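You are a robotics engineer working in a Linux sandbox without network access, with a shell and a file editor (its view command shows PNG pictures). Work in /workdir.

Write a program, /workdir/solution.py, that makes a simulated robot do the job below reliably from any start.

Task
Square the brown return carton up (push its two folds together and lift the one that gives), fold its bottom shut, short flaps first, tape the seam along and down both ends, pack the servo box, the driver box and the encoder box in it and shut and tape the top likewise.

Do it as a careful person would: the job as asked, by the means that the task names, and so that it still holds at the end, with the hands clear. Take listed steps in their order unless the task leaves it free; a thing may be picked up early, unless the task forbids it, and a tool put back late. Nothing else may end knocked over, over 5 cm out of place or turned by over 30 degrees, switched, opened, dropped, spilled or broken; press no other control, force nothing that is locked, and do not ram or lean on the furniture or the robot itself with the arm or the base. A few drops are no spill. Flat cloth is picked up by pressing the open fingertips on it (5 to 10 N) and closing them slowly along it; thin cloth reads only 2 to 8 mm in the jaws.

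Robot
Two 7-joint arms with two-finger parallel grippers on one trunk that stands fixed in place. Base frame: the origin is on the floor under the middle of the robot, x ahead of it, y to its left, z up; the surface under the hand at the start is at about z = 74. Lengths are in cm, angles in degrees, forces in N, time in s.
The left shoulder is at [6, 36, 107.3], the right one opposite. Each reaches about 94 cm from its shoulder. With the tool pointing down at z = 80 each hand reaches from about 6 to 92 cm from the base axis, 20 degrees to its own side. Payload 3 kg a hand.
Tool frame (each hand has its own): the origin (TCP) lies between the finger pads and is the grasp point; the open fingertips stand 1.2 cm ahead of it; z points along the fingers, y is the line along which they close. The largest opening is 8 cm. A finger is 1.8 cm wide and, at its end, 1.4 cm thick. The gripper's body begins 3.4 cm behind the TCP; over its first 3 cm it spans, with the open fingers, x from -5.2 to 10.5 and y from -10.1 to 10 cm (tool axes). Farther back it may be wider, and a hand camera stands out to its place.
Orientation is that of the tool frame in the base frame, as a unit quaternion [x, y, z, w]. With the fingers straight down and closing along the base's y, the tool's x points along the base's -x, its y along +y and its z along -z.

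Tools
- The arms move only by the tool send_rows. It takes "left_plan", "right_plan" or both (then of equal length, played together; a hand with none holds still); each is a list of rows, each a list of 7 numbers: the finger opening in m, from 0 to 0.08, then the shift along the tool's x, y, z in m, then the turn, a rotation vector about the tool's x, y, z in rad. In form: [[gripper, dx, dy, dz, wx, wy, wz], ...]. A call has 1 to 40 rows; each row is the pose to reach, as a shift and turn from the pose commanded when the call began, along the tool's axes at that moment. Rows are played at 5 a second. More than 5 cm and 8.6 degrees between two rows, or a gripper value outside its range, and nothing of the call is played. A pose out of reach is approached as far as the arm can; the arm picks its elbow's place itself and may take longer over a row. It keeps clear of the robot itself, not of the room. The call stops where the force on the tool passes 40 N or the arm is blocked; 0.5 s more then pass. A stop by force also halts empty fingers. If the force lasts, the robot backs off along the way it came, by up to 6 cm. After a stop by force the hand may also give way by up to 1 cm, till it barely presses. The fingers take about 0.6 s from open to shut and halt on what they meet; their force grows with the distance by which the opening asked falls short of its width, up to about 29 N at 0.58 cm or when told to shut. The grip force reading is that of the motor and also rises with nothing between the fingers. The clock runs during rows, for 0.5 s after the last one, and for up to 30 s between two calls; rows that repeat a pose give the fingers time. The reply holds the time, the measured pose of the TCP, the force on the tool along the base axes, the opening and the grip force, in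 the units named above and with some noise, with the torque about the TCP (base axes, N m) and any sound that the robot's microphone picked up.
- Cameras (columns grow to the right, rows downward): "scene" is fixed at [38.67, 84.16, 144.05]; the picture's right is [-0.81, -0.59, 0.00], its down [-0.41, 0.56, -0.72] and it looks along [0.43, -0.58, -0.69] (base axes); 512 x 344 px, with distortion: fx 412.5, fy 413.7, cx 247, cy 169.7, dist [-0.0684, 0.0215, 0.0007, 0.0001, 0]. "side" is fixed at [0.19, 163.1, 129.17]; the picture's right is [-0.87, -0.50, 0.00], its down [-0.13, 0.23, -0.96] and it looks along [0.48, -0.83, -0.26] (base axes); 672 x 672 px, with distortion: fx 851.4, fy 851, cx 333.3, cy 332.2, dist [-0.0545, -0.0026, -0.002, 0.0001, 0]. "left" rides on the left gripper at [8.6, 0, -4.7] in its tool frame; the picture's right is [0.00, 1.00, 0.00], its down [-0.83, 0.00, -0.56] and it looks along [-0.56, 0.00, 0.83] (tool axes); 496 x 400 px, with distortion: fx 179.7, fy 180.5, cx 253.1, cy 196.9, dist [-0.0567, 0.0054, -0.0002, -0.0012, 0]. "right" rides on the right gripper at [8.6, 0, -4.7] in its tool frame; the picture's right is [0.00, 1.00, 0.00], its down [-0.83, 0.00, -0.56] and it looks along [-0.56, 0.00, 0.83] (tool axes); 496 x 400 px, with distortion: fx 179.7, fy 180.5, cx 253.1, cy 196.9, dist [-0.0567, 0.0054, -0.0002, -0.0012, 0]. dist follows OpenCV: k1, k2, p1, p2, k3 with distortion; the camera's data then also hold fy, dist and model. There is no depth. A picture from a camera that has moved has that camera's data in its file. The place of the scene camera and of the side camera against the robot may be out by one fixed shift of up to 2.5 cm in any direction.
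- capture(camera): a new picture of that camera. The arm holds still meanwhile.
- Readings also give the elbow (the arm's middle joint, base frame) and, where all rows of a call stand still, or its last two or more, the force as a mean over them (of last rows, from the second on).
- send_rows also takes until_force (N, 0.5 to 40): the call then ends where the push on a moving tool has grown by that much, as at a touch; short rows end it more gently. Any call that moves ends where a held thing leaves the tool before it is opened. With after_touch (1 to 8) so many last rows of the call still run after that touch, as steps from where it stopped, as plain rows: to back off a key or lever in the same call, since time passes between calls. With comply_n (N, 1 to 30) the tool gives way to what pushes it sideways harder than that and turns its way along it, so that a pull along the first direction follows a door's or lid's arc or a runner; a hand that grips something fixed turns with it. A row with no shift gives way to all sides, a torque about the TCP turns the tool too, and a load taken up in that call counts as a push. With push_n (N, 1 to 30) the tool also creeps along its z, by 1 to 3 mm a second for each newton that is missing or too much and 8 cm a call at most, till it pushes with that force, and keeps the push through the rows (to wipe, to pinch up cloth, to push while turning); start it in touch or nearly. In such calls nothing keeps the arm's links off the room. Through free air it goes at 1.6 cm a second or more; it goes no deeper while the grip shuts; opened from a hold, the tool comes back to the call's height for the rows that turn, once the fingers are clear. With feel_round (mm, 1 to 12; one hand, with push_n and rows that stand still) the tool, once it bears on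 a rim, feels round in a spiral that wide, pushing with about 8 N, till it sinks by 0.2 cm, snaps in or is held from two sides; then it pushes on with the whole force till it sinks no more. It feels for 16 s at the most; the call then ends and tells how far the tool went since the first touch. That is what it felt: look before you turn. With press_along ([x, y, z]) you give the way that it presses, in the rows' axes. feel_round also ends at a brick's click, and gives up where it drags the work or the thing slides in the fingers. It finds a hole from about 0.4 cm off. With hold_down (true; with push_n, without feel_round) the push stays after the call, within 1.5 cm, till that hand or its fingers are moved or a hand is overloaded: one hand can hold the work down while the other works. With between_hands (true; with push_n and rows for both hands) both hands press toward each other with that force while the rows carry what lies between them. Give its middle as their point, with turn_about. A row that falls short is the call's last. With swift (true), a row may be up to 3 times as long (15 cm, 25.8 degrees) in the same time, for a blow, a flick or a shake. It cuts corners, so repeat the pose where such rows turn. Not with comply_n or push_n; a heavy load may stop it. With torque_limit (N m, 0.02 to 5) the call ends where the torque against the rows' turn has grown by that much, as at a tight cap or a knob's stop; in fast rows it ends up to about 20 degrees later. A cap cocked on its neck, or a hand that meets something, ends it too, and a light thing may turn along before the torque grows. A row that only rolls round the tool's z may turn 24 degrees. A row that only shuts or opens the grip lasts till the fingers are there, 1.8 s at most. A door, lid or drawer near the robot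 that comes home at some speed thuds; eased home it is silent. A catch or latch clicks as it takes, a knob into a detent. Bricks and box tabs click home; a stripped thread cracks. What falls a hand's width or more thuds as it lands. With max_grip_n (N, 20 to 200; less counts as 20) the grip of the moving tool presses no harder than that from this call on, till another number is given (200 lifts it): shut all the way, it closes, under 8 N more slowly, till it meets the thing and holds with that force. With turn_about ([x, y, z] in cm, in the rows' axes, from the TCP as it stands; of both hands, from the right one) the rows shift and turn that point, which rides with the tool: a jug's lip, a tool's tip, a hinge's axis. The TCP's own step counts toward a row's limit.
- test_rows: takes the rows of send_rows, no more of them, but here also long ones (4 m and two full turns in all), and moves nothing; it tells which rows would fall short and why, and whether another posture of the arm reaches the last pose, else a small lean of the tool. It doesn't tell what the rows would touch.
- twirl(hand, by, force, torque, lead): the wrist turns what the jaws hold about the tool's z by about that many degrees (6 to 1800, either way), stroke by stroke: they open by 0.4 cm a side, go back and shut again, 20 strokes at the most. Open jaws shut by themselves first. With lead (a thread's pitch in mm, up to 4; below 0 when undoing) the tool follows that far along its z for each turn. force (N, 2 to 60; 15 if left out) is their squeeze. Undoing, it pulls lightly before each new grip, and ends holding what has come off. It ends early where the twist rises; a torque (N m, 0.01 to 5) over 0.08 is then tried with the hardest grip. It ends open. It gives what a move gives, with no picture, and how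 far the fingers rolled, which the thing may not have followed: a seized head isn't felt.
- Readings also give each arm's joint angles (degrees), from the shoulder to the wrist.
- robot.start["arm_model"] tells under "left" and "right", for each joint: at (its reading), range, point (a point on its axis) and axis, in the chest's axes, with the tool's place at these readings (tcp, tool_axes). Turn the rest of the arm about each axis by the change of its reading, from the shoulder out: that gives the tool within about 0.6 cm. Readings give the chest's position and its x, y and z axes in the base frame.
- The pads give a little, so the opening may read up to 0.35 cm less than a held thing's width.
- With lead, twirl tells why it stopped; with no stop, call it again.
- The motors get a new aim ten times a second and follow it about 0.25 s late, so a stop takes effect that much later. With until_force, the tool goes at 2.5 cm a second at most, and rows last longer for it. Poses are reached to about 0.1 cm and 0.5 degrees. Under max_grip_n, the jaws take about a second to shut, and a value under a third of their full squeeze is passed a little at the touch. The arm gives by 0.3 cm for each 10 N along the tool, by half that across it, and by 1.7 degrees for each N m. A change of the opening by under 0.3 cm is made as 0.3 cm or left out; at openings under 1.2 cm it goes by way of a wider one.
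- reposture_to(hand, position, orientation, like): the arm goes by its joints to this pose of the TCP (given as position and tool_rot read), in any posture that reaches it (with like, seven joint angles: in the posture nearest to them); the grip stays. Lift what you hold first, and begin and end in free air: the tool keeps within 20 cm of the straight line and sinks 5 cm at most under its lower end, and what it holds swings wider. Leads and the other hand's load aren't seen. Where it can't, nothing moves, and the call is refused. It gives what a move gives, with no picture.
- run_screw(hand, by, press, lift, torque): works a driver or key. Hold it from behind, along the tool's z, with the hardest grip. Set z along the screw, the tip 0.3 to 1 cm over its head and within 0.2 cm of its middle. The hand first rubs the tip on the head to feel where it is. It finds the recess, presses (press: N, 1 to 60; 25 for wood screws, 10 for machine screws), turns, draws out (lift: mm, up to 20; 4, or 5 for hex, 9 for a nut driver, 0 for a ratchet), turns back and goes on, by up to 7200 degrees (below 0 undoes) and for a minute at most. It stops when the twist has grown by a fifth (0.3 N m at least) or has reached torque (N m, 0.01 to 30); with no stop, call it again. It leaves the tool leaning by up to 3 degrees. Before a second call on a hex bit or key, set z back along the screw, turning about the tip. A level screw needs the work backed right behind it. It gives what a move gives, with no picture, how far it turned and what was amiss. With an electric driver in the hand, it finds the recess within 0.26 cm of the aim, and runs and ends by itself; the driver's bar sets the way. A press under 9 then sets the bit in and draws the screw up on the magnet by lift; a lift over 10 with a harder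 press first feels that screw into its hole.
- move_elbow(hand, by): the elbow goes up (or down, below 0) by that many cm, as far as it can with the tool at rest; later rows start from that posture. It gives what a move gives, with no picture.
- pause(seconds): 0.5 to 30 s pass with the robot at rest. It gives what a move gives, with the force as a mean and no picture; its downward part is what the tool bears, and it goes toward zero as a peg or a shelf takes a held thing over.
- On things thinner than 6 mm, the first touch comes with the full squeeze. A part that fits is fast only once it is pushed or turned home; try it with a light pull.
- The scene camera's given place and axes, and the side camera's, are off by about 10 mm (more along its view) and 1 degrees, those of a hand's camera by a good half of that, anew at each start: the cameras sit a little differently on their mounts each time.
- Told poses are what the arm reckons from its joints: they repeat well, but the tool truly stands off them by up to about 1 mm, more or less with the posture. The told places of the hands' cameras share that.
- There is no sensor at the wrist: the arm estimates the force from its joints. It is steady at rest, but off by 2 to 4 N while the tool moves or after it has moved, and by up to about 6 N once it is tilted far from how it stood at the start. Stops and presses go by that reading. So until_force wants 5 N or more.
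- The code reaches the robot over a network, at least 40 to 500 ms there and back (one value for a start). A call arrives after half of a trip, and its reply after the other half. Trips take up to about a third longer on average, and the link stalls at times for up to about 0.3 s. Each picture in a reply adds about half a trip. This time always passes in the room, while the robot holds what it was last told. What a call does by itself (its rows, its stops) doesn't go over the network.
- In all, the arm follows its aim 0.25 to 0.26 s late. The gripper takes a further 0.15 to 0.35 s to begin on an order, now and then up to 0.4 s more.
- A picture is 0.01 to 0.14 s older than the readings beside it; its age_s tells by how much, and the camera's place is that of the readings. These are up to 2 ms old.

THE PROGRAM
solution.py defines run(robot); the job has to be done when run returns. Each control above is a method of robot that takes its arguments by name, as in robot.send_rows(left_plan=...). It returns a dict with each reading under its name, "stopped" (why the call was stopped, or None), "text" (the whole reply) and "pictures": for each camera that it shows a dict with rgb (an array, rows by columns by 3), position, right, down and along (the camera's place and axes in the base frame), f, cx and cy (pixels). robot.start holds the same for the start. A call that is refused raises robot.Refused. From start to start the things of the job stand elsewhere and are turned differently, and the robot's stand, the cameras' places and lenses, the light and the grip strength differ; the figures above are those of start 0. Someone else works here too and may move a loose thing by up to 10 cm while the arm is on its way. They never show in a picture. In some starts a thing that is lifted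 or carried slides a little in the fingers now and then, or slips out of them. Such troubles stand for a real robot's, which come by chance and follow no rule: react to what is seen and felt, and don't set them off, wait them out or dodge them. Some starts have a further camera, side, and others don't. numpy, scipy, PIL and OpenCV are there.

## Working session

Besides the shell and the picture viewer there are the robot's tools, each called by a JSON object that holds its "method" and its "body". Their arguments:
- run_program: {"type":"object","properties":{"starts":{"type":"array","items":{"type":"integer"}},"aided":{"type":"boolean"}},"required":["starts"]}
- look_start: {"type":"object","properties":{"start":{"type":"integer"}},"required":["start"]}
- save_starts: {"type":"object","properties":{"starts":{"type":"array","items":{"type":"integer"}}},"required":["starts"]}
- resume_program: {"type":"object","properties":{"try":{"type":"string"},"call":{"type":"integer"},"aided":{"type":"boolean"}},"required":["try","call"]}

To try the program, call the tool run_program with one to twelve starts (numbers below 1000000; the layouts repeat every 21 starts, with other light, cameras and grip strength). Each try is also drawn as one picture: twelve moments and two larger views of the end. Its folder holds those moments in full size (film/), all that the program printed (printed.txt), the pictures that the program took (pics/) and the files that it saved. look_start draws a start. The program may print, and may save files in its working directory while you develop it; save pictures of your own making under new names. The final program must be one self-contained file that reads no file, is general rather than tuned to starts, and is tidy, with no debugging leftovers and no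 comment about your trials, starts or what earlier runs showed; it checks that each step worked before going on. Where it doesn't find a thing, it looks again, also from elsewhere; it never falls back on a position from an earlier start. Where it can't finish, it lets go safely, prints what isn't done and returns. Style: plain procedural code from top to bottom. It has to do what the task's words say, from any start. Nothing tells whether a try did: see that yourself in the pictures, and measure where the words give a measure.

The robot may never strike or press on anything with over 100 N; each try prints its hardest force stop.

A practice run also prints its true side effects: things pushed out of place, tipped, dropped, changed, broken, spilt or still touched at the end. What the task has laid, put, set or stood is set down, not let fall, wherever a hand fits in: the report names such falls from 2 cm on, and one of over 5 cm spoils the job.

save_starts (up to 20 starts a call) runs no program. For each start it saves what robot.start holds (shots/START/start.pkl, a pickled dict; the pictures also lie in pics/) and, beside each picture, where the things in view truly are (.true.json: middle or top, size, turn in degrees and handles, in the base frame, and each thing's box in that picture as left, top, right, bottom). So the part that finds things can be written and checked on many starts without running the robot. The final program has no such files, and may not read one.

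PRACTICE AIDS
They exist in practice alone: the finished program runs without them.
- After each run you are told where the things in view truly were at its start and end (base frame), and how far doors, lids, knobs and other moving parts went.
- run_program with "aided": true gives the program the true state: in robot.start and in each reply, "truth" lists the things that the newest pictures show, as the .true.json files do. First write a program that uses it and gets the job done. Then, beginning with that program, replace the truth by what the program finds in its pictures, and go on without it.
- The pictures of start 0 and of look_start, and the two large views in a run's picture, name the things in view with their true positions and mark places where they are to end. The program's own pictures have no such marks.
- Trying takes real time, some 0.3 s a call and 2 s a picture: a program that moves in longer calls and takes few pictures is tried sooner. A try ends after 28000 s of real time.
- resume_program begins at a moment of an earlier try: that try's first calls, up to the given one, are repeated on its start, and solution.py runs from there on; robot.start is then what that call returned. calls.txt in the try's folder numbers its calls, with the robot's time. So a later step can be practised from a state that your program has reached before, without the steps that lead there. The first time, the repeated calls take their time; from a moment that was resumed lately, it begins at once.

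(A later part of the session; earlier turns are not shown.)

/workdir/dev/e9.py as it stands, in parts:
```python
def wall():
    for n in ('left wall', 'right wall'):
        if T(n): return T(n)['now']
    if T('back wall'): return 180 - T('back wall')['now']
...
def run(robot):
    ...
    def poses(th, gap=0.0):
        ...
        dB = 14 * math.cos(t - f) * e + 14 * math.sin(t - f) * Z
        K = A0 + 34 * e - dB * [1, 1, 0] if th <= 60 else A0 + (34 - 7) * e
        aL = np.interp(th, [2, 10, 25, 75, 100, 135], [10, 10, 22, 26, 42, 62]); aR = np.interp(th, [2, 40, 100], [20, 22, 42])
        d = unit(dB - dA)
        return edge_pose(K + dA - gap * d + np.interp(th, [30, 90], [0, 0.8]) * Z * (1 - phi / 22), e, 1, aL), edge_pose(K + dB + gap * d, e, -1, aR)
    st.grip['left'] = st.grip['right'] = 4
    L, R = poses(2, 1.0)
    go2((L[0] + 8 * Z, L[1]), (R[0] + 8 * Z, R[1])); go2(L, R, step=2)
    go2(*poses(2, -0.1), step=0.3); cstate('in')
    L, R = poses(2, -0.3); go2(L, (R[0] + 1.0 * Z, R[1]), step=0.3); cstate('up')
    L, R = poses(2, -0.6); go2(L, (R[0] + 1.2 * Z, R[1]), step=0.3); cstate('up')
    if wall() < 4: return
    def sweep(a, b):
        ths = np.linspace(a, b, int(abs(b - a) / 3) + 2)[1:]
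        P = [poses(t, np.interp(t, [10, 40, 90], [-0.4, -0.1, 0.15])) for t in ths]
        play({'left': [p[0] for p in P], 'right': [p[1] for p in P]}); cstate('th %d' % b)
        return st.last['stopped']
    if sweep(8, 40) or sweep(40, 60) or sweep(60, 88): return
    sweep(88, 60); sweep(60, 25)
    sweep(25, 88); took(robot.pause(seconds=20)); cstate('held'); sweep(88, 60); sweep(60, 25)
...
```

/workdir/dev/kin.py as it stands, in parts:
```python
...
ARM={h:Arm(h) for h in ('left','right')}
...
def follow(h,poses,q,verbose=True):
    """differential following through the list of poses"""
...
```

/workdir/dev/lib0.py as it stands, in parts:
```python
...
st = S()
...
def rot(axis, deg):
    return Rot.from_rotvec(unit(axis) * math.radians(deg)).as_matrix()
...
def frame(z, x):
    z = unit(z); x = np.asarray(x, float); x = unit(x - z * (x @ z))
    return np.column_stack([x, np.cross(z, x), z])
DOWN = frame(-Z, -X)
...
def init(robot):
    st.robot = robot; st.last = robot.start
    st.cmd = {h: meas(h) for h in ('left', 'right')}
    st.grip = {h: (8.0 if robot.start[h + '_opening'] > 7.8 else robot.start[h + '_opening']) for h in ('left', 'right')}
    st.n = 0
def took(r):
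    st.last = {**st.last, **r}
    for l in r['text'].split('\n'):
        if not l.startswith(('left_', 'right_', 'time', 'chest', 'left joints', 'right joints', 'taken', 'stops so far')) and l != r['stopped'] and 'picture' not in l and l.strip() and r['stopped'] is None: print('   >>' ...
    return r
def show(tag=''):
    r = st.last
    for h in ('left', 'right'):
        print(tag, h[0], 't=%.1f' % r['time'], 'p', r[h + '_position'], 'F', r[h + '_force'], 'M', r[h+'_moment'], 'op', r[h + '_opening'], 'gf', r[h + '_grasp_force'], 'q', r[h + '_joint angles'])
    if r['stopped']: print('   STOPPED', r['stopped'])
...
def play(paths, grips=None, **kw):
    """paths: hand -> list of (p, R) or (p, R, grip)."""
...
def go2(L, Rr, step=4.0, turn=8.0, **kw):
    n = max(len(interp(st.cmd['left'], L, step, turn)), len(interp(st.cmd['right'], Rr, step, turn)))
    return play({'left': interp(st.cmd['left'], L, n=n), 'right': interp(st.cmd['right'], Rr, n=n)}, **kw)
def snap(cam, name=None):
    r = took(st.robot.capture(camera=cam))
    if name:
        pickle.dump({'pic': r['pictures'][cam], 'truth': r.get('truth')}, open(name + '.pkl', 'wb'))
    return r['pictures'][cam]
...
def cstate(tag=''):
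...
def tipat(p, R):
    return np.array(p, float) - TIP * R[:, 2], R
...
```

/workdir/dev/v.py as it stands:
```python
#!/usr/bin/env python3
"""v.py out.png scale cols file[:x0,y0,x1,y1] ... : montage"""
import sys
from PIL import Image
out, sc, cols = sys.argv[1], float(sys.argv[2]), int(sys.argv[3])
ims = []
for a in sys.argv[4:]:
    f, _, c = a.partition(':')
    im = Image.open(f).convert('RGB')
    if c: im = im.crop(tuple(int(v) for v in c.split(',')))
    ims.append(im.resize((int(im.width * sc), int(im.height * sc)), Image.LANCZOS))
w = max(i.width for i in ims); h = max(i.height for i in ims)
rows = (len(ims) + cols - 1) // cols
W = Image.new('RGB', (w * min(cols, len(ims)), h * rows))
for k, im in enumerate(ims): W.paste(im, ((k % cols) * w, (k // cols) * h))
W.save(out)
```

View /workdir/runs/013_start6/film.png

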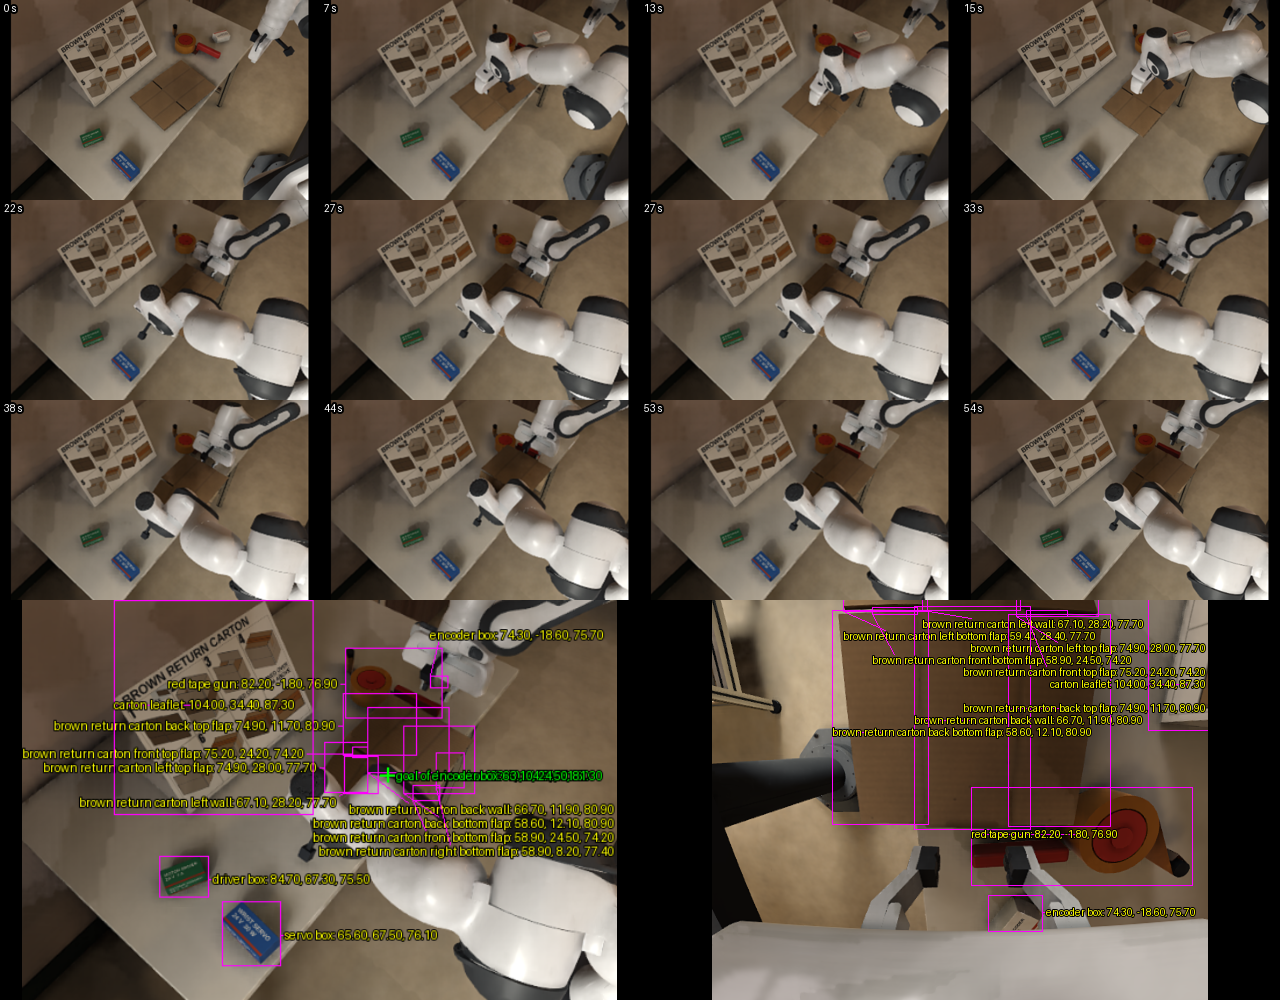

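```bash
cd /workdir; cat runs/013_start6/printed.txt; cat runs/014_start6/printed.txt; ls runs/013_start6 runs/013_start6/*/; cat shots/6/pics/*scene*.true.json | head -c 6000
```

```text
--- 10 0.03 20 0.25 (array([ 0.2, -1. , -0.3]), array([-1.4, -1.6,  3.3]))
d 0.60 up 0.0 F 0.4 wall 2.0 tilt 0
d 0.72 up 0.0 F 0.2 wall 2.0 tilt 0
d 0.84 up 0.0 F 1.4 wall 2.0 tilt 0
d 0.96 up 0.0 F 3.4 wall 2.0 tilt 0
d 1.08 up 0.0 F 4.7 wall 2.0 tilt 0
d 1.20 up 0.6 F 6.8 wall 2.0 tilt 1
d 1.32 up 1.2 F 7.6 wall 2.0 tilt 2
d 1.44 up 1.2 F 9.0 wall 2.0 tilt 2
d 1.56 up 1.2 F 11.3 wall 6.8 tilt 0
th 10 C[67.2, 32.7, 74.2] y-91 t0 bbf=0 btf=0 bw=170 fbf=0 ftf=0 lbf=0 ltf=0 lw=10 rbf=-0 | FL [-0.4, 12.0, -1.1] FR [-2.1, -11.6, 2.3]
th 15 C[67.3, 32.5, 74.2] y-91 t0 bbf=0 btf=0 bw=165 fbf=0 ftf=0 lbf=0 ltf=0 lw=15 rbf=-0 | FL [-0.3, 12.3, -1.9] FR [-2.0, -11.9, 1.4]
th 20 C[67.2, 32.1, 74.3] y-91 t1 bbf=0 btf=0 bw=159 fbf=0 ftf=0 lbf=0 ltf=0 lw=21 rbf=-0 | FL [-0.2, 12.2, -2.2] FR [-0.3, -12.2, 1.6]
th 30 C[67.3, 31.1, 74.3] y-91 t1 bbf=0 btf=0 bw=148 fbf=0 ftf=0 lbf=0 ltf=0 lw=32 rbf=-0 | FL [1.2, 11.8, -1.4] FR [-3.0, -11.7, 4.4]
th 40 C[67.2, 29.6, 74.3] y-91 t1 bbf=0 btf=0 bw=137 fbf=0 ftf=0 lbf=0 ltf=0 lw=43 rbf=-0 | FL [0.5, 10.8, 0.0] FR [-1.7, -8.6, 7.1]
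th 50 C[67.2, 27.7, 74.3] y-91 t1 bbf=0 btf=0 bw=126 fbf=0 ftf=0 lbf=0 ltf=0 lw=54 rbf=-0 | FL [-0.2, 9.7, 1.4] FR [-1.9, -9.4, 7.7]
th 60 C[67.1, 25.5, 74.4] y-91 t1 bbf=0 btf=0 bw=115 fbf=0 ftf=0 lbf=0 ltf=0 lw=65 rbf=-0 | FL [-3.8, 7.5, 4.8] FR [0.3, -6.1, 7.4]
th 70 C[67.2, 23.3, 74.4] y-91 t1 bbf=0 btf=0 bw=105 fbf=0 ftf=0 lbf=0 ltf=0 lw=75 rbf=-0 | FL [-0.6, 8.9, 1.7] FR [0.1, -6.7, 4.2]
released C[67.0, 24.4, 74.2] y-91 t0 bbf=0 btf=0 bw=153 fbf=0 ftf=0 lbf=-0 ltf=0 lw=27 rbf=-0 rtf=-0 rw=27 | FL [0.6, -5.9, 4.2] FR [-2.4, -0.2, 0.8]
5s C[67.0, 24.4, 74.2] y-91 t0 bbf=0 btf=0 bw=153 fbf=0 ftf=0 lbf=-0 ltf=0 lw=27 rbf=-0 rtf=-0 rw=27 | FL [1.1, -4.6, 2.4] FR [-2.5, -0.3, 0.8]
in C[67.2, 33.0, 74.2] y-91 t0 bbf=0 btf=0 bw=178 fbf=0 ftf=0 lbf=0 ltf=0 lw=2 rbf=-0 rw=2 | FL [-0.3, -1.5, -0.9] FR [-1.8, -2.0, 1.8]
up C[67.2, 32.8, 74.2] y-91 t0 bbf=0 btf=0 bw=178 fbf=0 ftf=0 lbf=0 ltf=0 lw=2 rbf=-0 rw=2 | FL [-0.2, -1.7, -0.9] FR [-2.3, -0.4, 0.8]
up C[67.2, 32.4, 74.2] y-91 t0 bbf=0 btf=0 bw=178 fbf=0 ftf=0 lbf=0 ltf=0 lw=2 rbf=-0 rw=2 | FL [-0.4, -1.1, -0.9] FR [-2.2, -0.9, 1.0]
runs/013_start6:
calls.txt
film
film.png
pics
printed.txt
solution.py

runs/013_start6/film/:
00_0s.png
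01_7s.png
02_13s.png
03_15s.png
04_22s.png
05_27s.png
06_27s.png
07_33s.png
08_38s.png
09_44s.png
10_53s.png
11_54s.png

runs/013_start6/pics/:
010_scene.json
010_scene.png
028_side.json
028_side.png
029_right.json
029_right.png
037_side.json
037_side.png
038_right.json
038_right.png
042_side.json
042_side.png
{"time_s": 0.0, "things": [{"name": "brown return carton", "centre": [73.8, 34.0, 74.2], "size": [20.0, 9.1, 0.4], "yaw": -99.0, "tilt": 0, "foot_top_z": [74.0, 74.3], "box": [220, 174, 285, 208]}, {"name": "servo box", "centre": [65.6, 67.5, 76.1], "size": [10.5, 5.2, 4.2], "yaw": 174.0, "tilt": 0, "foot_top_z": [74.0, 78.2], "box": [172, 259, 222, 314]}, {"name": "brown return carton inside", "top": [69.9, 34.6, 81.3], "size": [18.8, 12.8], "yaw": -99.0}, {"name": "driver box", "centre": [84.7, 67.3, 75.5], "size": [8.5, 4.6, 3.0], "yaw": -116.0, "tilt": 0, "foot_top_z": [74.0, 77.0], "box": [118, 220, 160, 255]}, {"name": "encoder box", "centre": [74.3, -18.6, 75.7], "size": [8.0, 5.0, 3.4], "yaw": 60.0, "tilt": 0, "foot_top_z": [74.0, 77.4], "box": [346, 51, 377, 75]}, {"name": "brown return carton right bottom flap", "centre": [63.5, 18.5, 74.4], "handles": [[61.1, 21.1, 74.3]], "moves": "turns", "axis": [0.16, 0.99, -0.03], "pivot": [67.0, 17.9, 74.4], "now": -0.0, "shut_open": [90.0, 0.0]}, {"name": "brown return carton back bottom flap", "centre": [63.5, 21.5, 75.1], "handles": [[60.3, 18.7, 75.1]], "moves": "turns", "axis": [-0.16, -0.99, 0.0], "pivot": [67.1, 20.9, 75.1], "now": 0.0, "shut_open": [90.0, 0.0], "box": [285, 135, 353, 191]}, {"name": "brown return carton back wall", "centre": [71.6, 20.2, 75.1], "moves": "turns", "axis": [-0.99, 0.16, 0.0], "pivot": [70.0, 10.3, 74.9], "now": 178.0, "shut_open": [90.0, 0.0], "box": [260, 115, 335, 175]}, {"name":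 "brown return carton back top flap", "centre": [79.6, 18.9, 75.1], "handles": [[82.3, 18.5, 75.1]], "moves": "turns", "axis": [0.16, 0.99, 0.0], "pivot": [76.1, 19.5, 75.1], "now": 0.0, "shut_open": [90.0, 0.0], "box": [244, 103, 310, 152]}, {"name": "brown return carton front bottom flap", "centre": [65.8, 35.3, 74.2], "handles": [[63.6, 38.9, 74.2]], "moves": "turns", "axis": [0.16, 0.99, 0.0], "pivot": [69.3, 34.7, 74.2], "now": 0.0, "shut_open": [90.0, 0.0], "box": [245, 175, 318, 226]}, {"name": "red tape gun", "centre": [82.2, -1.8, 76.9], "size": [30.7, 12.5, 5.8], "yaw": 3.0, "tilt": 0, "foot_top_z": [74.0, 79.8], "handles": [[72.9, -4.0, 76.9]], "box": [278, 41, 361, 101]}, {"name": "brown return carton left bottom flap", "centre": [66.6, 38.2, 74.8], "handles": [[63.6, 36.4, 74.9]], "moves": "turns", "axis": [-0.16, -0.99, 0.03], "pivot": [70.1, 37.7, 74.8], "now": 0.0, "shut_open": [90.0, 0.0], "box": [244, 174, 301, 224]}]}
```

```bash
cd /workdir; python3 - <<'E'
s=open('dev/e9.py').read()
s=s.replace("go2(*poses(2, -0.1), step=0.3); cstate('in')","go2(*poses(2, -0.4), step=0.3); cstate('in')")
s=s.replace("L, R = poses(2, -0.3); go2(L, (R[0] + 1.0 * Z","L, R = poses(2, -0.65); go2(L, (R[0] + 1.0 * Z")
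s=s.replace("""    L, R = poses(2, -0.6); go2(L, (R[0] + 1.2 * Z, R[1]), step=0.3); cstate('up')
    if wall() < 4: return""","""    for g in (-0.8, -0.9, -1.0, -1.1, -1.2, -1.3):
        L, R = poses(2, g); go2(L, (R[0] + 1.2 * Z, R[1]), step=0.3); cstate('up %.1f' % g)
        if wall() > 4: break
    else: return""")
s=s.replace("[10, 40, 90], [-0.4, -0.1, 0.15]","[10, 40, 90], [-0.9, -0.6, -0.3]")
open('dev/e9.py','w').write(s)
E
cat dev/lib0.py dev/e9.py > solution.py
```

```text
(no output)
```

{"method": "resume_program", "body": {"try": "012_start6", "call": 6, "aided": true}}

```text
start 6: the program ran to its end; ended at 111 s after 30 calls; force stops 0; side effects: pk carton right is still touched; pk carton left is still touched; picture: runs/015_start6/film.png
truly, at the start (base frame, cm): brown return carton middle [73.8, 34.0, 74.2], turned -99.0 degrees; servo box middle [65.6, 67.5, 76.1], turned 174.0 degrees; brown return carton inside top [69.9, 34.6, 81.3], turned -99.0 degrees; driver box middle [84.7, 67.3, 75.5], turned -116.0 degrees; encoder box middle [74.3, -18.6, 75.7], turned 60.0 degrees; brown return carton right bottom flap middle [63.5, 18.5, 74.4], turned to -0.0 degrees (shut 90.0, open 0.0); brown return carton back bottom flap middle [63.5, 21.5, 75.1], turned to 0.0 degrees (shut 90.0, open 0.0); brown return carton back wall middle [71.6, 20.2, 75.1], turned to 178.0 degrees (shut 90.0, open 0.0); brown return carton back top flap middle [79.6, 18.9, 75.1], turned to 0.0 degrees (shut 90.0, open 0.0); brown return carton front bottom flap middle [65.8, 35.3, 74.2], turned to 0.0 degrees (shut 90.0, open 0.0); red tape gun middle [82.2, -1.8, 76.9], turned 3.0 degrees; brown return carton left bottom flap middle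 [66.6, 38.2, 74.8], turned to 0.0 degrees (shut 90.0, open 0.0)
truly, at the end (base frame, cm): brown return carton middle [67.5, 27.7, 74.2], turned -91.0 degrees; servo box middle [65.6, 67.5, 76.1], turned 174.0 degrees; brown return carton inside top [63.5, 27.7, 81.3], turned -91.0 degrees; driver box middle [84.7, 67.3, 75.5], turned -116.0 degrees; encoder box middle [74.3, -18.6, 75.7], turned 60.0 degrees; brown return carton left wall middle [67.6, 33.6, 80.1], turned to 52.7 degrees (shut 90.0, open 0.0); brown return carton right wall middle [67.3, 13.3, 79.8], turned to 52.7 degrees (shut 90.0, open 0.0); brown return carton left bottom flap middle [59.8, 33.7, 80.1], turned to 0.0 degrees (shut 90.0, open 0.0); brown return carton left top flap middle [75.3, 33.5, 80.1], turned to 0.0 degrees (shut 90.0, open 0.0); brown return carton right bottom flap middle [59.5, 13.4, 79.8], turned to -0.0 degrees (shut 90.0, open 0.0); brown return carton back wall middle [67.4, 19.2, 85.7], turned to 127.3 degrees (shut 90.0, open 0.0); brown return carton right top flap middle [75.0, 13.2, 79.8], turned to -0.0 degrees (shut 90.0, open 0.0); brown return carton front bottom flap middle [59.3, 27.8, 74.2], turned to 0.1 degrees (shut 90.0, open 0.0); brown return carton back bottom flap middle [59.2, 19.3, 85.7], turned to 0.0 degrees (shut 90.0, open 0.0); brown return carton front top flap middle [75.6, 27.6, 74.2], turned to 0.1 degrees (shut 90.0, open 0.0); brown return carton back top flap middle [75.5, 19.1, 85.7], turned to 0.0 degrees (shut 90.0, open 0.0)
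truly, parts that move: brown return carton right bottom flap turns from 90 (shut) to 0 (open) degrees: -0 at the start, -0 to -0 on the way, -0 at the end; brown return carton back bottom flap turns from 90 (shut) to 0 (open) degrees: 0 at the start, 0 to 0 on the way, 0 at the end; brown return carton back wall turns from 90 (shut) to 0 (open) degrees: 178 at the start, 45 to 178 on the way, 127.3 at the end; brown return carton back top flap turns from 90 (shut) to 0 (open) degrees: 0 at the start, 0 to 0 on the way, 0 at the end; brown return carton front bottom flap turns from 90 (shut) to 0 (open) degrees: 0 at the start, 0 to 0.1 on the way, 0.1 at the end; brown return carton left bottom flap turns from 90 (shut) to 0 (open) degrees: 0 at the start, 0 to 0 on the way, 0 at the end; brown return carton left wall turns from 90 (shut) to 0 (open) degrees: 2 at the start, 2 to 135 on the way, 52.7 at the end; brown return carton right wall turns from 90 (shut) to 0 (open) degrees: 2 at the start, 2 to 135 on the way, 52.7 at the end
7, 74.5] y-91 t2 bbf=0 btf=0 bw=116 fbf=0 ftf=0 lbf=0 ltf=0 lw=64 rbf=-0 rw=64 | FL [0.4, 2.2, -1.9] FR [-2.9, -4.7, 10.6]
th 25 C[67.3, 31.5, 74.3] y-91 t1 bbf=0 btf=0 bw=153 fbf=0 ftf=0 lbf=0 ltf=0 lw=27 rbf=-0 rw=27 | FL [1.5, 7.5, 0.9] FR [-1.5, -14.6, 8.8]
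th 88 C[67.2, 25.6, 75.0] y-91 t5 bbf=0 btf=0 bw=88 fbf=0 ftf=0 lbf=0 ltf=0 lw=92 rbf=-0 rw=92 | FL [0.4, 1.8, -1.1] FR [-1.4, -6.6, 6.8]
held C[67.2, 25.5, 75.0] y-91 t5 bbf=0 btf=0 bw=87 fbf=0 ftf=0 lbf=0 ltf=0 lw=93 rbf=-0 rw=93 | FL [0.4, 1.5, -1.2] FR [-1.2, -6.2, 6.7]
th 60 C[67.2, 25.5, 74.5] y-91 t2 bbf=0 btf=0 bw=116 fbf=0 ftf=0 lbf=0 ltf=0 lw=64 rbf=-0 rw=64 | FL [1.0, 3.1, -0.1] FR [-4.0, -7.6, 10.2]
th 25 C[67.3, 31.5, 74.3] y-91 t1 bbf=0 btf=0 bw=153 fbf=0 ftf=0 lbf=0 ltf=0 lw=27 rbf=-0 rw=27 | FL [0.6, 9.5, -0.5] FR [-1.9, -13.6, 8.2]
th 88 C[67.2, 25.6, 75.0] y-91 t5 bbf=0 btf=0 bw=87 fbf=0 ftf=0 lbf=0 ltf=0 lw=93 rbf=-0 rw=93 | FL [0.3, 1.2, -1.1] FR [-2.4, -4.5, 8.4]
th 110 C[67.2, 25.2, 76.3] y-91 t12 bbf=0 btf=0 bw=67 fbf=0 ftf=0 lbf=0 ltf=0 lw=113 rbf=-0 rw=113 | FL [1.0, -0.2, -1.1] FR [-0.5, -4.4, 8.3]
th 88 C[67.2, 25.4, 74.6] y-91 t3 bbf=0 btf=0 bw=88 fbf=0 ftf=0 lbf=0 ltf=0 lw=92 rbf=-0 rw=92 | FL [0.7, 1.2, -1.1] FR [-2.7, -3.5, 8.7]
th 70 C[67.2, 25.4, 74.2] y-91 t0 bbf=0 btf=0 bw=107 fbf=0 ftf=0 lbf=0 ltf=0 lw=73 rbf=-0 rw=73 | FL [0.9, -2.0, -0.7] FR [-2.2, -2.2, 10.1]
th 40 C[67.4, 29.6, 74.2] y-91 t0 bbf=0 btf=0 bw=139 fbf=0 ftf=0 lbf=0 ltf=0 lw=41 rbf=-0 rw=41 | FL [1.8, 2.2, 5.2] FR [-1.5, -8.4, 10.5]
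th 88 C[67.4, 25.6, 74.4] y-91 t2 bbf=0 btf=0 bw=90 fbf=0 ftf=0 lbf=0 ltf=0 lw=90 rbf=-0 rw=90 | FL [1.5, 3.0, -2.0] FR [-1.5, -6.4, 7.5]
th 110 C[67.4, 25.1, 76.1] y-91 t11 bbf=0 btf=0 bw=67 fbf=0 ftf=0 lbf=0 ltf=0 lw=113 rbf=-0 rw=113 | FL [1.4, 2.1, -1.4] FR [-1.8, -5.5, 6.8]
th 135 C[67.4, 24.6, 77.5] y-91 t20 bbf=0 btf=0 bw=45 fbf=0 ftf=0 lbf=0 ltf=0 lw=135 rbf=-0 rw=135 | FL [1.4, 5.6, -4.4] FR [-4.2, -11.0, 8.9]
th 110 C[67.3, 24.2, 75.9] y-91 t10 bbf=0 btf=0 bw=64 fbf=0 ftf=0 lbf=0 ltf=0 lw=116 rbf=-0 rw=116 | FL [0.7, -2.1, 0.5] FR [-2.6, -1.5, 5.4]
th 88 C[67.3, 24.4, 74.2] y-91 t0 bbf=0 btf=0 bw=85 fbf=0 ftf=0 lbf=0 ltf=0 lw=95 rbf=-0 rw=95 | FL [1.0, -0.5, -1.3] FR [-0.8, -0.6, 6.5]
th 70 C[67.3, 24.4, 74.2] y-91 t0 bbf=0 btf=0 bw=101 fbf=0 ftf=0 lbf=0 ltf=0 lw=79 rbf=-0 rw=79 | FL [0.6, -1.0, -1.4] FR [-4.5, -3.7, 14.8]
th 50 C[67.5, 27.7, 74.2] y-91 t0 bbf=0 btf=0 bw=127 fbf=0 ftf=0 lbf=0 ltf=0 lw=53 rbf=-0 rw=53 | FL [2.4, 1.4, 3.2] FR [-0.4, -6.6, 10.6]
```

```bash
cd /workdir; cat runs/015_start6/printed.txt | head -12; ls runs/015_start6/pics; python3 dev/v.py view/a.png 1.3 3 $(for f in runs/015_start6/pics/*side.png; do echo $f:150,200,550,560; done); cat runs/015_start6/calls.txt | cut -c1-150
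```

```text
in C[67.3, 32.9, 74.2] y-91 t0 bbf=0 btf=0 bw=178 fbf=0 ftf=0 lbf=0 ltf=0 lw=2 rbf=-0 rw=2 | FL [-0.3, 3.4, -1.3] FR [-2.2, -5.3, 3.0]
up C[67.3, 32.9, 74.5] y-91 t1 bbf=0 btf=0 bw=178 fbf=0 ftf=0 lbf=0 ltf=0 lw=2 rbf=-0 rw=2 | FL [-0.1, 7.7, -1.6] FR [-2.3, -8.9, 0.8]
up -0.8 C[67.3, 32.9, 74.3] y-91 t1 bbf=0 btf=0 bw=175 fbf=0 ftf=0 lbf=0 ltf=0 lw=5 rbf=-0 rw=5 | FL [0.0, 10.7, -1.8] FR [-1.9, -11.4, 1.6]
th 40 C[67.3, 29.7, 74.4] y-91 t1 bbf=0 btf=0 bw=138 fbf=0 ftf=0 lbf=0 ltf=0 lw=42 rbf=-0 rw=42 | FL [0.4, 8.3, -2.5] FR [-1.8, -8.3, 5.9]
th 60 C[67.2, 25.9, 74.5] y-91 t2 bbf=0 btf=0 bw=117 fbf=0 ftf=0 lbf=0 ltf=0 lw=63 rbf=-0 rw=63 | FL [0.7, 5.2, -1.3] FR [-1.8, -6.9, 6.9]
th 88 C[67.2, 25.7, 75.0] y-91 t5 bbf=0 btf=0 bw=88 fbf=0 ftf=0 lbf=0 ltf=0 lw=92 rbf=-0 rw=92 | FL [0.3, 2.2, -2.3] FR [-3.6, -6.2, 8.9]
th 60 C[67.2, 25.7, 74.5] y-91 t2 bbf=0 btf=0 bw=116 fbf=0 ftf=0 lbf=0 ltf=0 lw=64 rbf=-0 rw=64 | FL [0.4, 2.2, -1.9] FR [-2.9, -4.7, 10.6]
th 25 C[67.3, 31.5, 74.3] y-91 t1 bbf=0 btf=0 bw=153 fbf=0 ftf=0 lbf=0 ltf=0 lw=27 rbf=-0 rw=27 | FL [1.5, 7.5, 0.9] FR [-1.5, -14.6, 8.8]
th 88 C[67.2, 25.6, 75.0] y-91 t5 bbf=0 btf=0 bw=88 fbf=0 ftf=0 lbf=0 ltf=0 lw=92 rbf=-0 rw=92 | FL [0.4, 1.8, -1.1] FR [-1.4, -6.6, 6.8]
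held C[67.2, 25.5, 75.0] y-91 t5 bbf=0 btf=0 bw=87 fbf=0 ftf=0 lbf=0 ltf=0 lw=93 rbf=-0 rw=93 | FL [0.4, 1.5, -1.2] FR [-1.2, -6.2, 6.7]
th 60 C[67.2, 25.5, 74.5] y-91 t2 bbf=0 btf=0 bw=116 fbf=0 ftf=0 lbf=0 ltf=0 lw=64 rbf=-0 rw=64 | FL [1.0, 3.1, -0.1] FR [-4.0, -7.6, 10.2]
th 25 C[67.3, 31.5, 74.3] y-91 t1 bbf=0 btf=0 bw=153 fbf=0 ftf=0 lbf=0 ltf=0 lw=27 rbf=-0 rw=27 | FL [0.6, 9.5, -0.5] FR [-1.9, -13.6, 8.2]
011_scene.json
011_scene.png
036_side.json
036_side.png
046_side.json
046_side.png
053_side.json
053_side.png
1 2.3 s send_rows
2 7.0 s send_rows
3 9.9 s send_rows
4 11.0 s send_rows
5 12.7 s send_rows
6 14.3 s send_rows
7 14.7 s capture
8 19.1 s send_rows
9 20.8 s send_rows
10 22.8 s send_rows
11 24.5 s send_rows
12 25.6 s send_rows
13 28.7 s send_rows
14 31.1 s send_rows
15 34.0 s send_rows
16 36.9 s send_rows
17 40.2 s send_rows
18 45.6 s send_rows
19 66.5 s pause
20 69.4 s send_rows
21 72.8 s send_rows
22 78.1 s send_rows
23 80.6 s send_rows
24 81.0 s capture
25 83.8 s send_rows
26 86.1 s send_rows
27 89.2 s send_rows
28 93.5 s send_rows
29 96.1 s send_rows
30 98.8 s send_rows
31 99.2 s capture
32 102.3 s send_rows
33 104.9 s send_rows
34 107.3 s send_rows
35 109.7 s send_rows
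36 110.1 s capture
```

View /workdir/view/a.png

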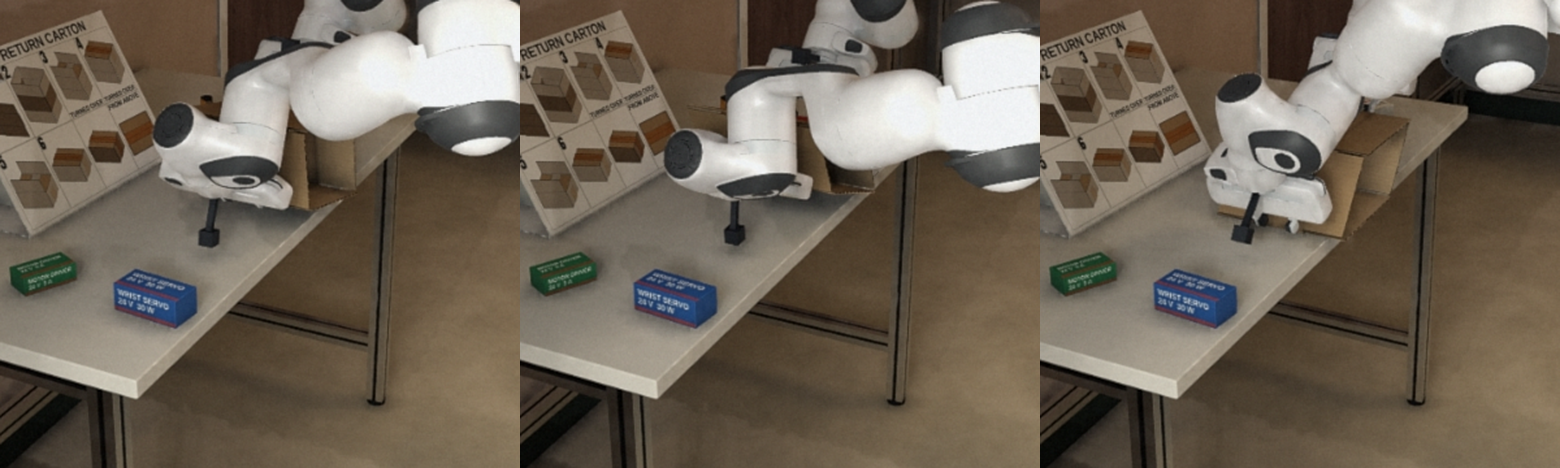

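```bash
cd /workdir; cat > dev/e10.py <<'E'
def run(robot):
    init(robot); snap('side'); st.grip['left'] = st.grip['right'] = 4
    (pl, Rl), (pr, Rr) = st.cmd['left'], st.cmd['right']
    print(pl, pr)
    go2((pl + [0, 2, -2], Rl), (pr + [0, -3, 2.5], Rr), step=0.5); cstate('a')
    go2((pl + [0, 5, -4], Rl), (pr + [0, -5, 4], Rr), step=0.5); cstate('b')
    go2((pl + [0, 9, -2], Rl), (pr + [0, -9, 8], Rr), step=1); cstate('c')
    took(robot.pause(seconds=20)); cstate('20s')
    go2((pl + [-10, 12, 25], DOWN), (pr + [-10, -20, 20], DOWN)); snap('side'); snap('scene')
    took(robot.pause(seconds=20)); cstate('40s'); show()
E
cat dev/lib0.py dev/e10.py > solution.py
```

```text
(no output)
```

{"method": "resume_program", "body": {"try": "015_start6", "call": 30, "aided": true}}

```text
start 6: the program ran to its end; ended at 155 s after 9 calls; force stops 1, the hardest at 44 N; side effects: none; picture: runs/016_start6/film.png
truly, at the start (base frame, cm): brown return carton middle [73.8, 34.0, 74.2], turned -99.0 degrees; servo box middle [65.6, 67.5, 76.1], turned 174.0 degrees; brown return carton inside top [69.9, 34.6, 81.3], turned -99.0 degrees; driver box middle [84.7, 67.3, 75.5], turned -116.0 degrees; encoder box middle [74.3, -18.6, 75.7], turned 60.0 degrees; brown return carton right bottom flap middle [63.5, 18.5, 74.4], turned to -0.0 degrees (shut 90.0, open 0.0); brown return carton back bottom flap middle [63.5, 21.5, 75.1], turned to 0.0 degrees (shut 90.0, open 0.0); brown return carton back wall middle [71.6, 20.2, 75.1], turned to 178.0 degrees (shut 90.0, open 0.0); brown return carton back top flap middle [79.6, 18.9, 75.1], turned to 0.0 degrees (shut 90.0, open 0.0); brown return carton front bottom flap middle [65.8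, 35.3, 74.2], turned to 0.0 degrees (shut 90.0, open 0.0); red tape gun middle [82.2, -1.8, 76.9], turned 3.0 degrees; brown return carton left bottom flap middle [66.6, 38.2, 74.8], turned to 0.0 degrees (shut 90.0, open 0.0)
truly, at the end (base frame, cm): brown return carton middle [67.3, 22.1, 74.2], turned -91.0 degrees; servo box middle [65.6, 67.5, 76.1], turned 174.0 degrees; driver box middle [84.7, 67.3, 75.5], turned -116.0 degrees; encoder box middle [74.3, -18.6, 75.7], turned 60.0 degrees; brown return carton back bottom flap middle [59.2, 20.8, 88.5], turned to 0.0 degrees (shut 90.0, open 0.0); brown return carton right bottom flap middle [59.4, 11.3, 81.3], turned to -0.0 degrees (shut 90.0, open 0.0); brown return carton back wall middle [67.3, 20.6, 88.5], turned to 96.0 degrees (shut 90.0, open 0.0); brown return carton right wall middle [67.1, 11.2, 81.3], turned to 84.0 degrees (shut 90.0, open 0.0); brown return carton left bottom flap middle [59.7, 31.7, 81.4], turned to -0.0 degrees (shut 90.0, open 0.0); brown return carton left wall middle [67.5, 31.5, 81.4], turned to 84.0 degrees (shut 90.0, open 0.0); brown return carton back top flap middle [75.4, 20.5, 88.5], turned to 0.0 degrees (shut 90.0, open 0.0); brown return carton right top flap middle [74.9, 11.0, 81.3], turned to -0.0 degrees (shut 90.0, open 0.0); brown return carton left top flap middle [75.2, 31.4, 81.4], turned to -0.0 degrees (shut 90.0, open 0.0); brown return carton front bottom flap middle [59.2, 22.2, 74.2], turned to 0.1 degrees (shut 90.0, open 0.0); red tape gun middle [82.2, -1.8, 76.9], turned 3.0 degrees; brown return carton front top flap middle [75.5, 21.9, 74.2], turned to 0.2 degrees (shut 90.0, open 0.0)
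truly, parts that move: brown return carton right bottom flap turns from 90 (shut) to 0 (open) degrees: -0 at the start, -0 to -0 on the way, -0 at the end; brown return carton back bottom flap turns from 90 (shut) to 0 (open) degrees: 0 at the start, 0 to 0 on the way, 0 at the end; brown return carton back wall turns from 90 (shut) to 0 (open) degrees: 178 at the start, 45 to 178 on the way, 96 at the end; brown return carton back top flap turns from 90 (shut) to 0 (open) degrees: 0 at the start, 0 to 0 on the way, 0 at the end; brown return carton front bottom flap turns from 90 (shut) to 0 (open) degrees: 0 at the start, 0 to 0.1 on the way, 0.1 at the end; brown return carton left bottom flap turns from 90 (shut) to 0 (open) degrees: 0 at the start, 0 to 0 on the way, -0 at the end; brown return carton left wall turns from 90 (shut) to 0 (open) degrees: 2 at the start, 2 to 135 on the way, 84 at the end; brown return carton right wall turns from 90 (shut) to 0 (open) degrees: 2 at the start, 2 to 135 on the way, 84 at the end
[67.3  36.14 81.68] [67.16 19.83 87.88]
a C[67.3, 22.1, 74.2] y-91 t0 bbf=0 btf=0 bw=79 fbf=0 ftf=0 lbf=-0 ltf=-0 lw=101 rbf=-0 rw=101 | FL [-0.8, -8.1, 10.1] FR [-1.7, -1.5, 2.9]
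   stopped: stopped in row 7 (left hand): the force on the tool passed its limit at 44 N (the readings are from after the stop); the commanded pose is now the measured one
b C[67.3, 22.1, 74.2] y-91 t0 bbf=0 btf=0 bw=96 fbf=0 ftf=0 lbf=-0 ltf=-0 lw=84 rbf=-0 rw=84 | FL [-0.3, -2.0, -1.7] FR [-0.8, -2.3, 2.1]
c C[67.3, 22.1, 74.2] y-91 t0 bbf=0 btf=0 bw=96 fbf=0 ftf=0 lbf=-0 ltf=-0 lw=84 rbf=-0 rw=84 | FL [0.2, -13.9, 19.6] FR [-2.9, -0.8, 3.5]
20s C[67.3, 22.1, 74.2] y-91 t0 bbf=0 btf=0 bw=96 fbf=0 ftf=0 lbf=-0 ltf=-0 lw=84 rbf=-0 rw=84 | FL [0.0, -14.1, 19.2] FR [-2.9, -0.8, 3.4]
40s C[67.3, 22.1, 74.2] y-91 t0 bbf=0 btf=0 bw=96 fbf=0 ftf=0 lbf=-0 ltf=-0 lw=84 rbf=-0 rw=84 | FL [0.3, 0.2, -0.5] FR [-2.0, -1.0, 0.4]
 l t=155.2 p [57.3, 48.8, 106.54] F [0.3, 0.2, -0.5] M [0.02, -0.18, -0.01] op 4.0 gf 0.0 q [-92.4, -11.4, 75.1, 122.3, 14.2, 61.7, -24.5]
 r t=155.2 p [57.05, -0.19, 107.78] F [-2.0, -1.0, 0.4] M [0.09, -0.16, -0.02] op 4.0 gf 0.0 q [25.5, 12.9, 10.4, 100.9, -2.4, 66.2, 36.7]
```

```bash
cd /workdir
cat runs/016_start6/calls.txt | tail -5
cat > dev/t.py <<'E'
exec(open('/workdir/dev/kin.py').read())
q0={'left':[-92.4, -11.4, 75.1, 122.3, 14.2, 61.7, -24.5],'right':[25.5, 12.9, 10.4, 100.9, -2.4, 66.2, 36.7]}
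for yc in (22,27,32):
  for h,sg in (('left',1),('right',-1)):
    g=math.radians(25)
    Rm=frame([0,-sg*math.cos(g),-math.sin(g)],Z)
    P=[(np.array([67,yc+sg*14,100]),rot(Y,-45)@Rm),(np.array([67,yc+sg*11.4,84]),rot(Y,-45)@Rm),(np.array([67,yc+sg*11.4,92]),Rm),(np.array([67,yc+sg*11.4,86]),rot(Y,45)@Rm)]
    follow(h,P,np.array(q0[h]))
print(ARM['left'].rng, ARM['right'].rng)
E
python3 dev/t.py
```

```text
35 128.5 s pause
36 132.9 s send_rows
37 133.4 s capture
38 134.0 s capture
39 155.2 s pause
0 l [ 67  36 100] err 0.0 margin 53 q [-29.  21.  13. 115.  75.  73.  -1.] elb [ 24.  43. 134.] wr [ 55.  51. 112.]
1 l [67. 33. 84.] err 0.0 margin 59 q [-22.  40.   9. 111.  81.  68. -16.] elb [ 31.  45. 126.] wr [57. 49. 97.]
2 l [67. 33. 92.] err 0.0 margin 61 q [-15.  34.   1. 103.  63.  80.  43.] elb [ 30.  42. 129.] wr [ 61.  49. 107.]
3 l [67. 33. 86.] err 0.0 margin 36 q [ -8.  54. -10.  81.  60. 103.  83.] elb [ 36.  41. 120.] wr [68. 52. 99.]
0 r [ 67   8 100] err 0.0 margin 56 q [ 19.  30.  14. 101. 108.  38.  -2.] elb [ 27. -27. 131.] wr [ 55.  -7. 112.]
1 r [67. 11. 84.] err 0.0 margin 48 q [ 17.  51.  19.  91. 114.  37. -19.] elb [ 33. -25. 121.] wr [58. -5. 98.]
2 r [67. 11. 92.] err 0.0 margin 49 q [20. 43. 12. 89. 82. 47. 56.] elb [ 31. -25. 125.] wr [ 60.  -6. 105.]
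3 r [67. 11. 86.] err 0.0 margin 19 q [ 24.  60.   1.  71.  79.  74. 100.] elb [ 35. -23. 116.] wr [66. -9. 97.]
0 l [ 67  41 100] err 0.0 margin 54 q [-33.  24.  12. 111.  72.  77.  -1.] elb [ 24.  45. 133.] wr [ 55.  56. 112.]
1 l [67. 38. 84.] err 0.0 margin 58 q [-26.  41.   8. 108.  76.  72. -15.] elb [ 31.  47. 126.] wr [57. 54. 97.]
2 l [67. 38. 92.] err 0.0 margin 59 q [-19.  36.   0.  99.  60.  84.  42.] elb [ 30.  44. 128.] wr [ 61.  54. 107.]
3 l [67. 38. 86.] err 0.0 margin 36 q [-12.  56. -10.  75.  58. 107.  83.] elb [ 36.  44. 118.] wr [68. 57. 99.]
0 r [ 67  13 100] err 0.0 margin 56 q [ 22.  35.  16.  94. 108.  33.  -1.] elb [ 28. -25. 129.] wr [ 55.  -2. 112.]
1 r [67. 16. 84.] err 0.0 margin 43 q [ 21.  56.  20.  82. 114.  32. -17.] elb [ 33. -22. 119.] wr [57.  0. 97.]
2 r [67. 16. 92.] err 0.0 margin 44 q [25. 48. 12. 82. 81. 44. 59.] elb [ 32. -22. 123.] wr [ 59.  -1. 105.]
3 r [67. 16. 86.] err 0.0 margin 15 q [ 27.  65.   1.  62.  80.  71. 104.] elb [ 34. -21. 113.] wr [66. -4. 97.]
0 l [ 67  46 100] err 0.0 margin 54 q [-36.  27.  11. 107.  68.  81.   0.] elb [ 24.  47. 132.] wr [ 55.  61. 112.]
1 l [67. 43. 84.] err 0.0 margin 56 q [-30.  43.   7. 104.  72.  75. -13.] elb [ 30.  49. 125.] wr [57. 59. 97.]
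2 l [67. 43. 92.] err 0.0 margin 57 q [-23.  39.  -1.  94.  57.  88.  42.] elb [ 30.  46. 127.] wr [ 61.  59. 107.]
3 l [67. 43. 86.] err 0.0 margin 36 q [-16.  60. -11.  68.  56. 112.  83.] elb [ 36.  46. 116.] wr [68. 62. 99.]
0 r [ 67  18 100] err 0.0 margin 58 q [ 25.  40.  18.  85. 106.  27.   1.] elb [ 29. -22. 126.] wr [ 55.   3. 112.]
1 r [67. 21. 84.] err 0.0 margin 38 q [ 26.  61.  21.  72. 112.  28. -14.] elb [ 33. -20. 116.] wr [57.  5. 97.]
2 r [67. 21. 92.] err 0.0 margin 39 q [30. 53. 10. 73. 81. 42. 64.] elb [ 31. -20. 120.] wr [ 59.   3. 104.]
3 r [67. 21. 86.] err 0.0 margin 9 q [ 31.  73.   1.  49.  80.  69. 110.] elb [ 34. -19. 109.] wr [65.  1. 96.]
[[-164.  164.]
 [ -99.   99.]
 [-164.  164.]
 [   6.  174.]
 [-164.  164.]
 [ -33.  179.]
 [-209.  119.]] [[-164.  164.]
 [ -99.   99.]
 [-164.  164.]
 [   6.  174.]
 [-164.  164.]
 [ -33.  179.]
 [-209.  119.]]
```

```bash
cd /workdir; cat >> dev/lib0.py <<'E'
def Fv(h): return np.array(st.last[h + '_force'], float)
def parts():
    return {t['name'][20:]: t for t in st.last.get('truth') or [] if t['name'].startswith('brown return carton')}
def turn_over(G, a, half, G2, r0, r1, gam=25, op=4.0, lift=5, F=7):
    """squeeze at G +- half*a, roll about a from r0 to r1, set down with the grip point at G2"""
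    g = math.radians(gam); Rm = {h: frame(-sg * a * math.cos(g) - Z * math.sin(g), Z) for h, sg in (('left', 1), ('right', -1))}
    def pose(Gp, w, r):
        return [tipat(Gp + sg * a * (w + 0.9 * math.sin(g)), rot(a, r) @ Rm[h]) for h, sg in (('left', 1), ('right', -1))]
    st.grip['left'] = st.grip['right'] = op
    go2(*pose(G + 14 * Z, half + 4, r0)); go2(*pose(G, half + 3, r0)); go2(*pose(G, half + 1, r0), step=1)
    F0 = Fv('left') - Fv('right')
    for w in np.arange(half + 0.3, half - 1.5, -0.2):
        go2(*pose(G, w, r0), step=0.4); f = (Fv('left') - Fv('right') - F0) @ a / 2; cstate('w %.1f f %.1f' % (w, f))
        if f > F: break
    P = []
    for k in np.linspace(0, 1, 25)[1:]:
        P.append(pose(G + (G2 + Z - G) * k + Z * lift * math.sin(math.pi * k) ** 0.6, w, r0 + (r1 - r0) * np.clip((k - 0.05) / 0.85, 0, 1)))
    play({'left': [p[0] for p in P], 'right': [p[1] for p in P]}); cstate('turned'); snap('side'); print(parts())
    go2(*pose(G2, w, r1), step=0.3); cstate('down')
    go2(*pose(G2, half + 3, r1), step=0.7); cstate('free')
    go2(*pose(G2 + 14 * Z, half + 5, r1))
E
cat > dev/e11.py <<'E'
def run(robot):
    init(robot); snap('scene'); st.grip['left'] = st.grip['right'] = 4
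    C = np.array([67.3, 22.1, 74.2]); a = rot(Z, -1) @ Y
    G = C - a * 1.0; G[2] = 84
    turn_over(G, a, 10.37, np.array([71, 24, 74 + 11.6]), -45, 45)
    snap('side'); snap('scene'); snap('left'); took(robot.pause(seconds=0.5)); cstate('end'); show()
    for k, v in parts().items(): print(k, v)
E
cat dev/lib0.py dev/e11.py > solution.py
```

```text
(no output)
```

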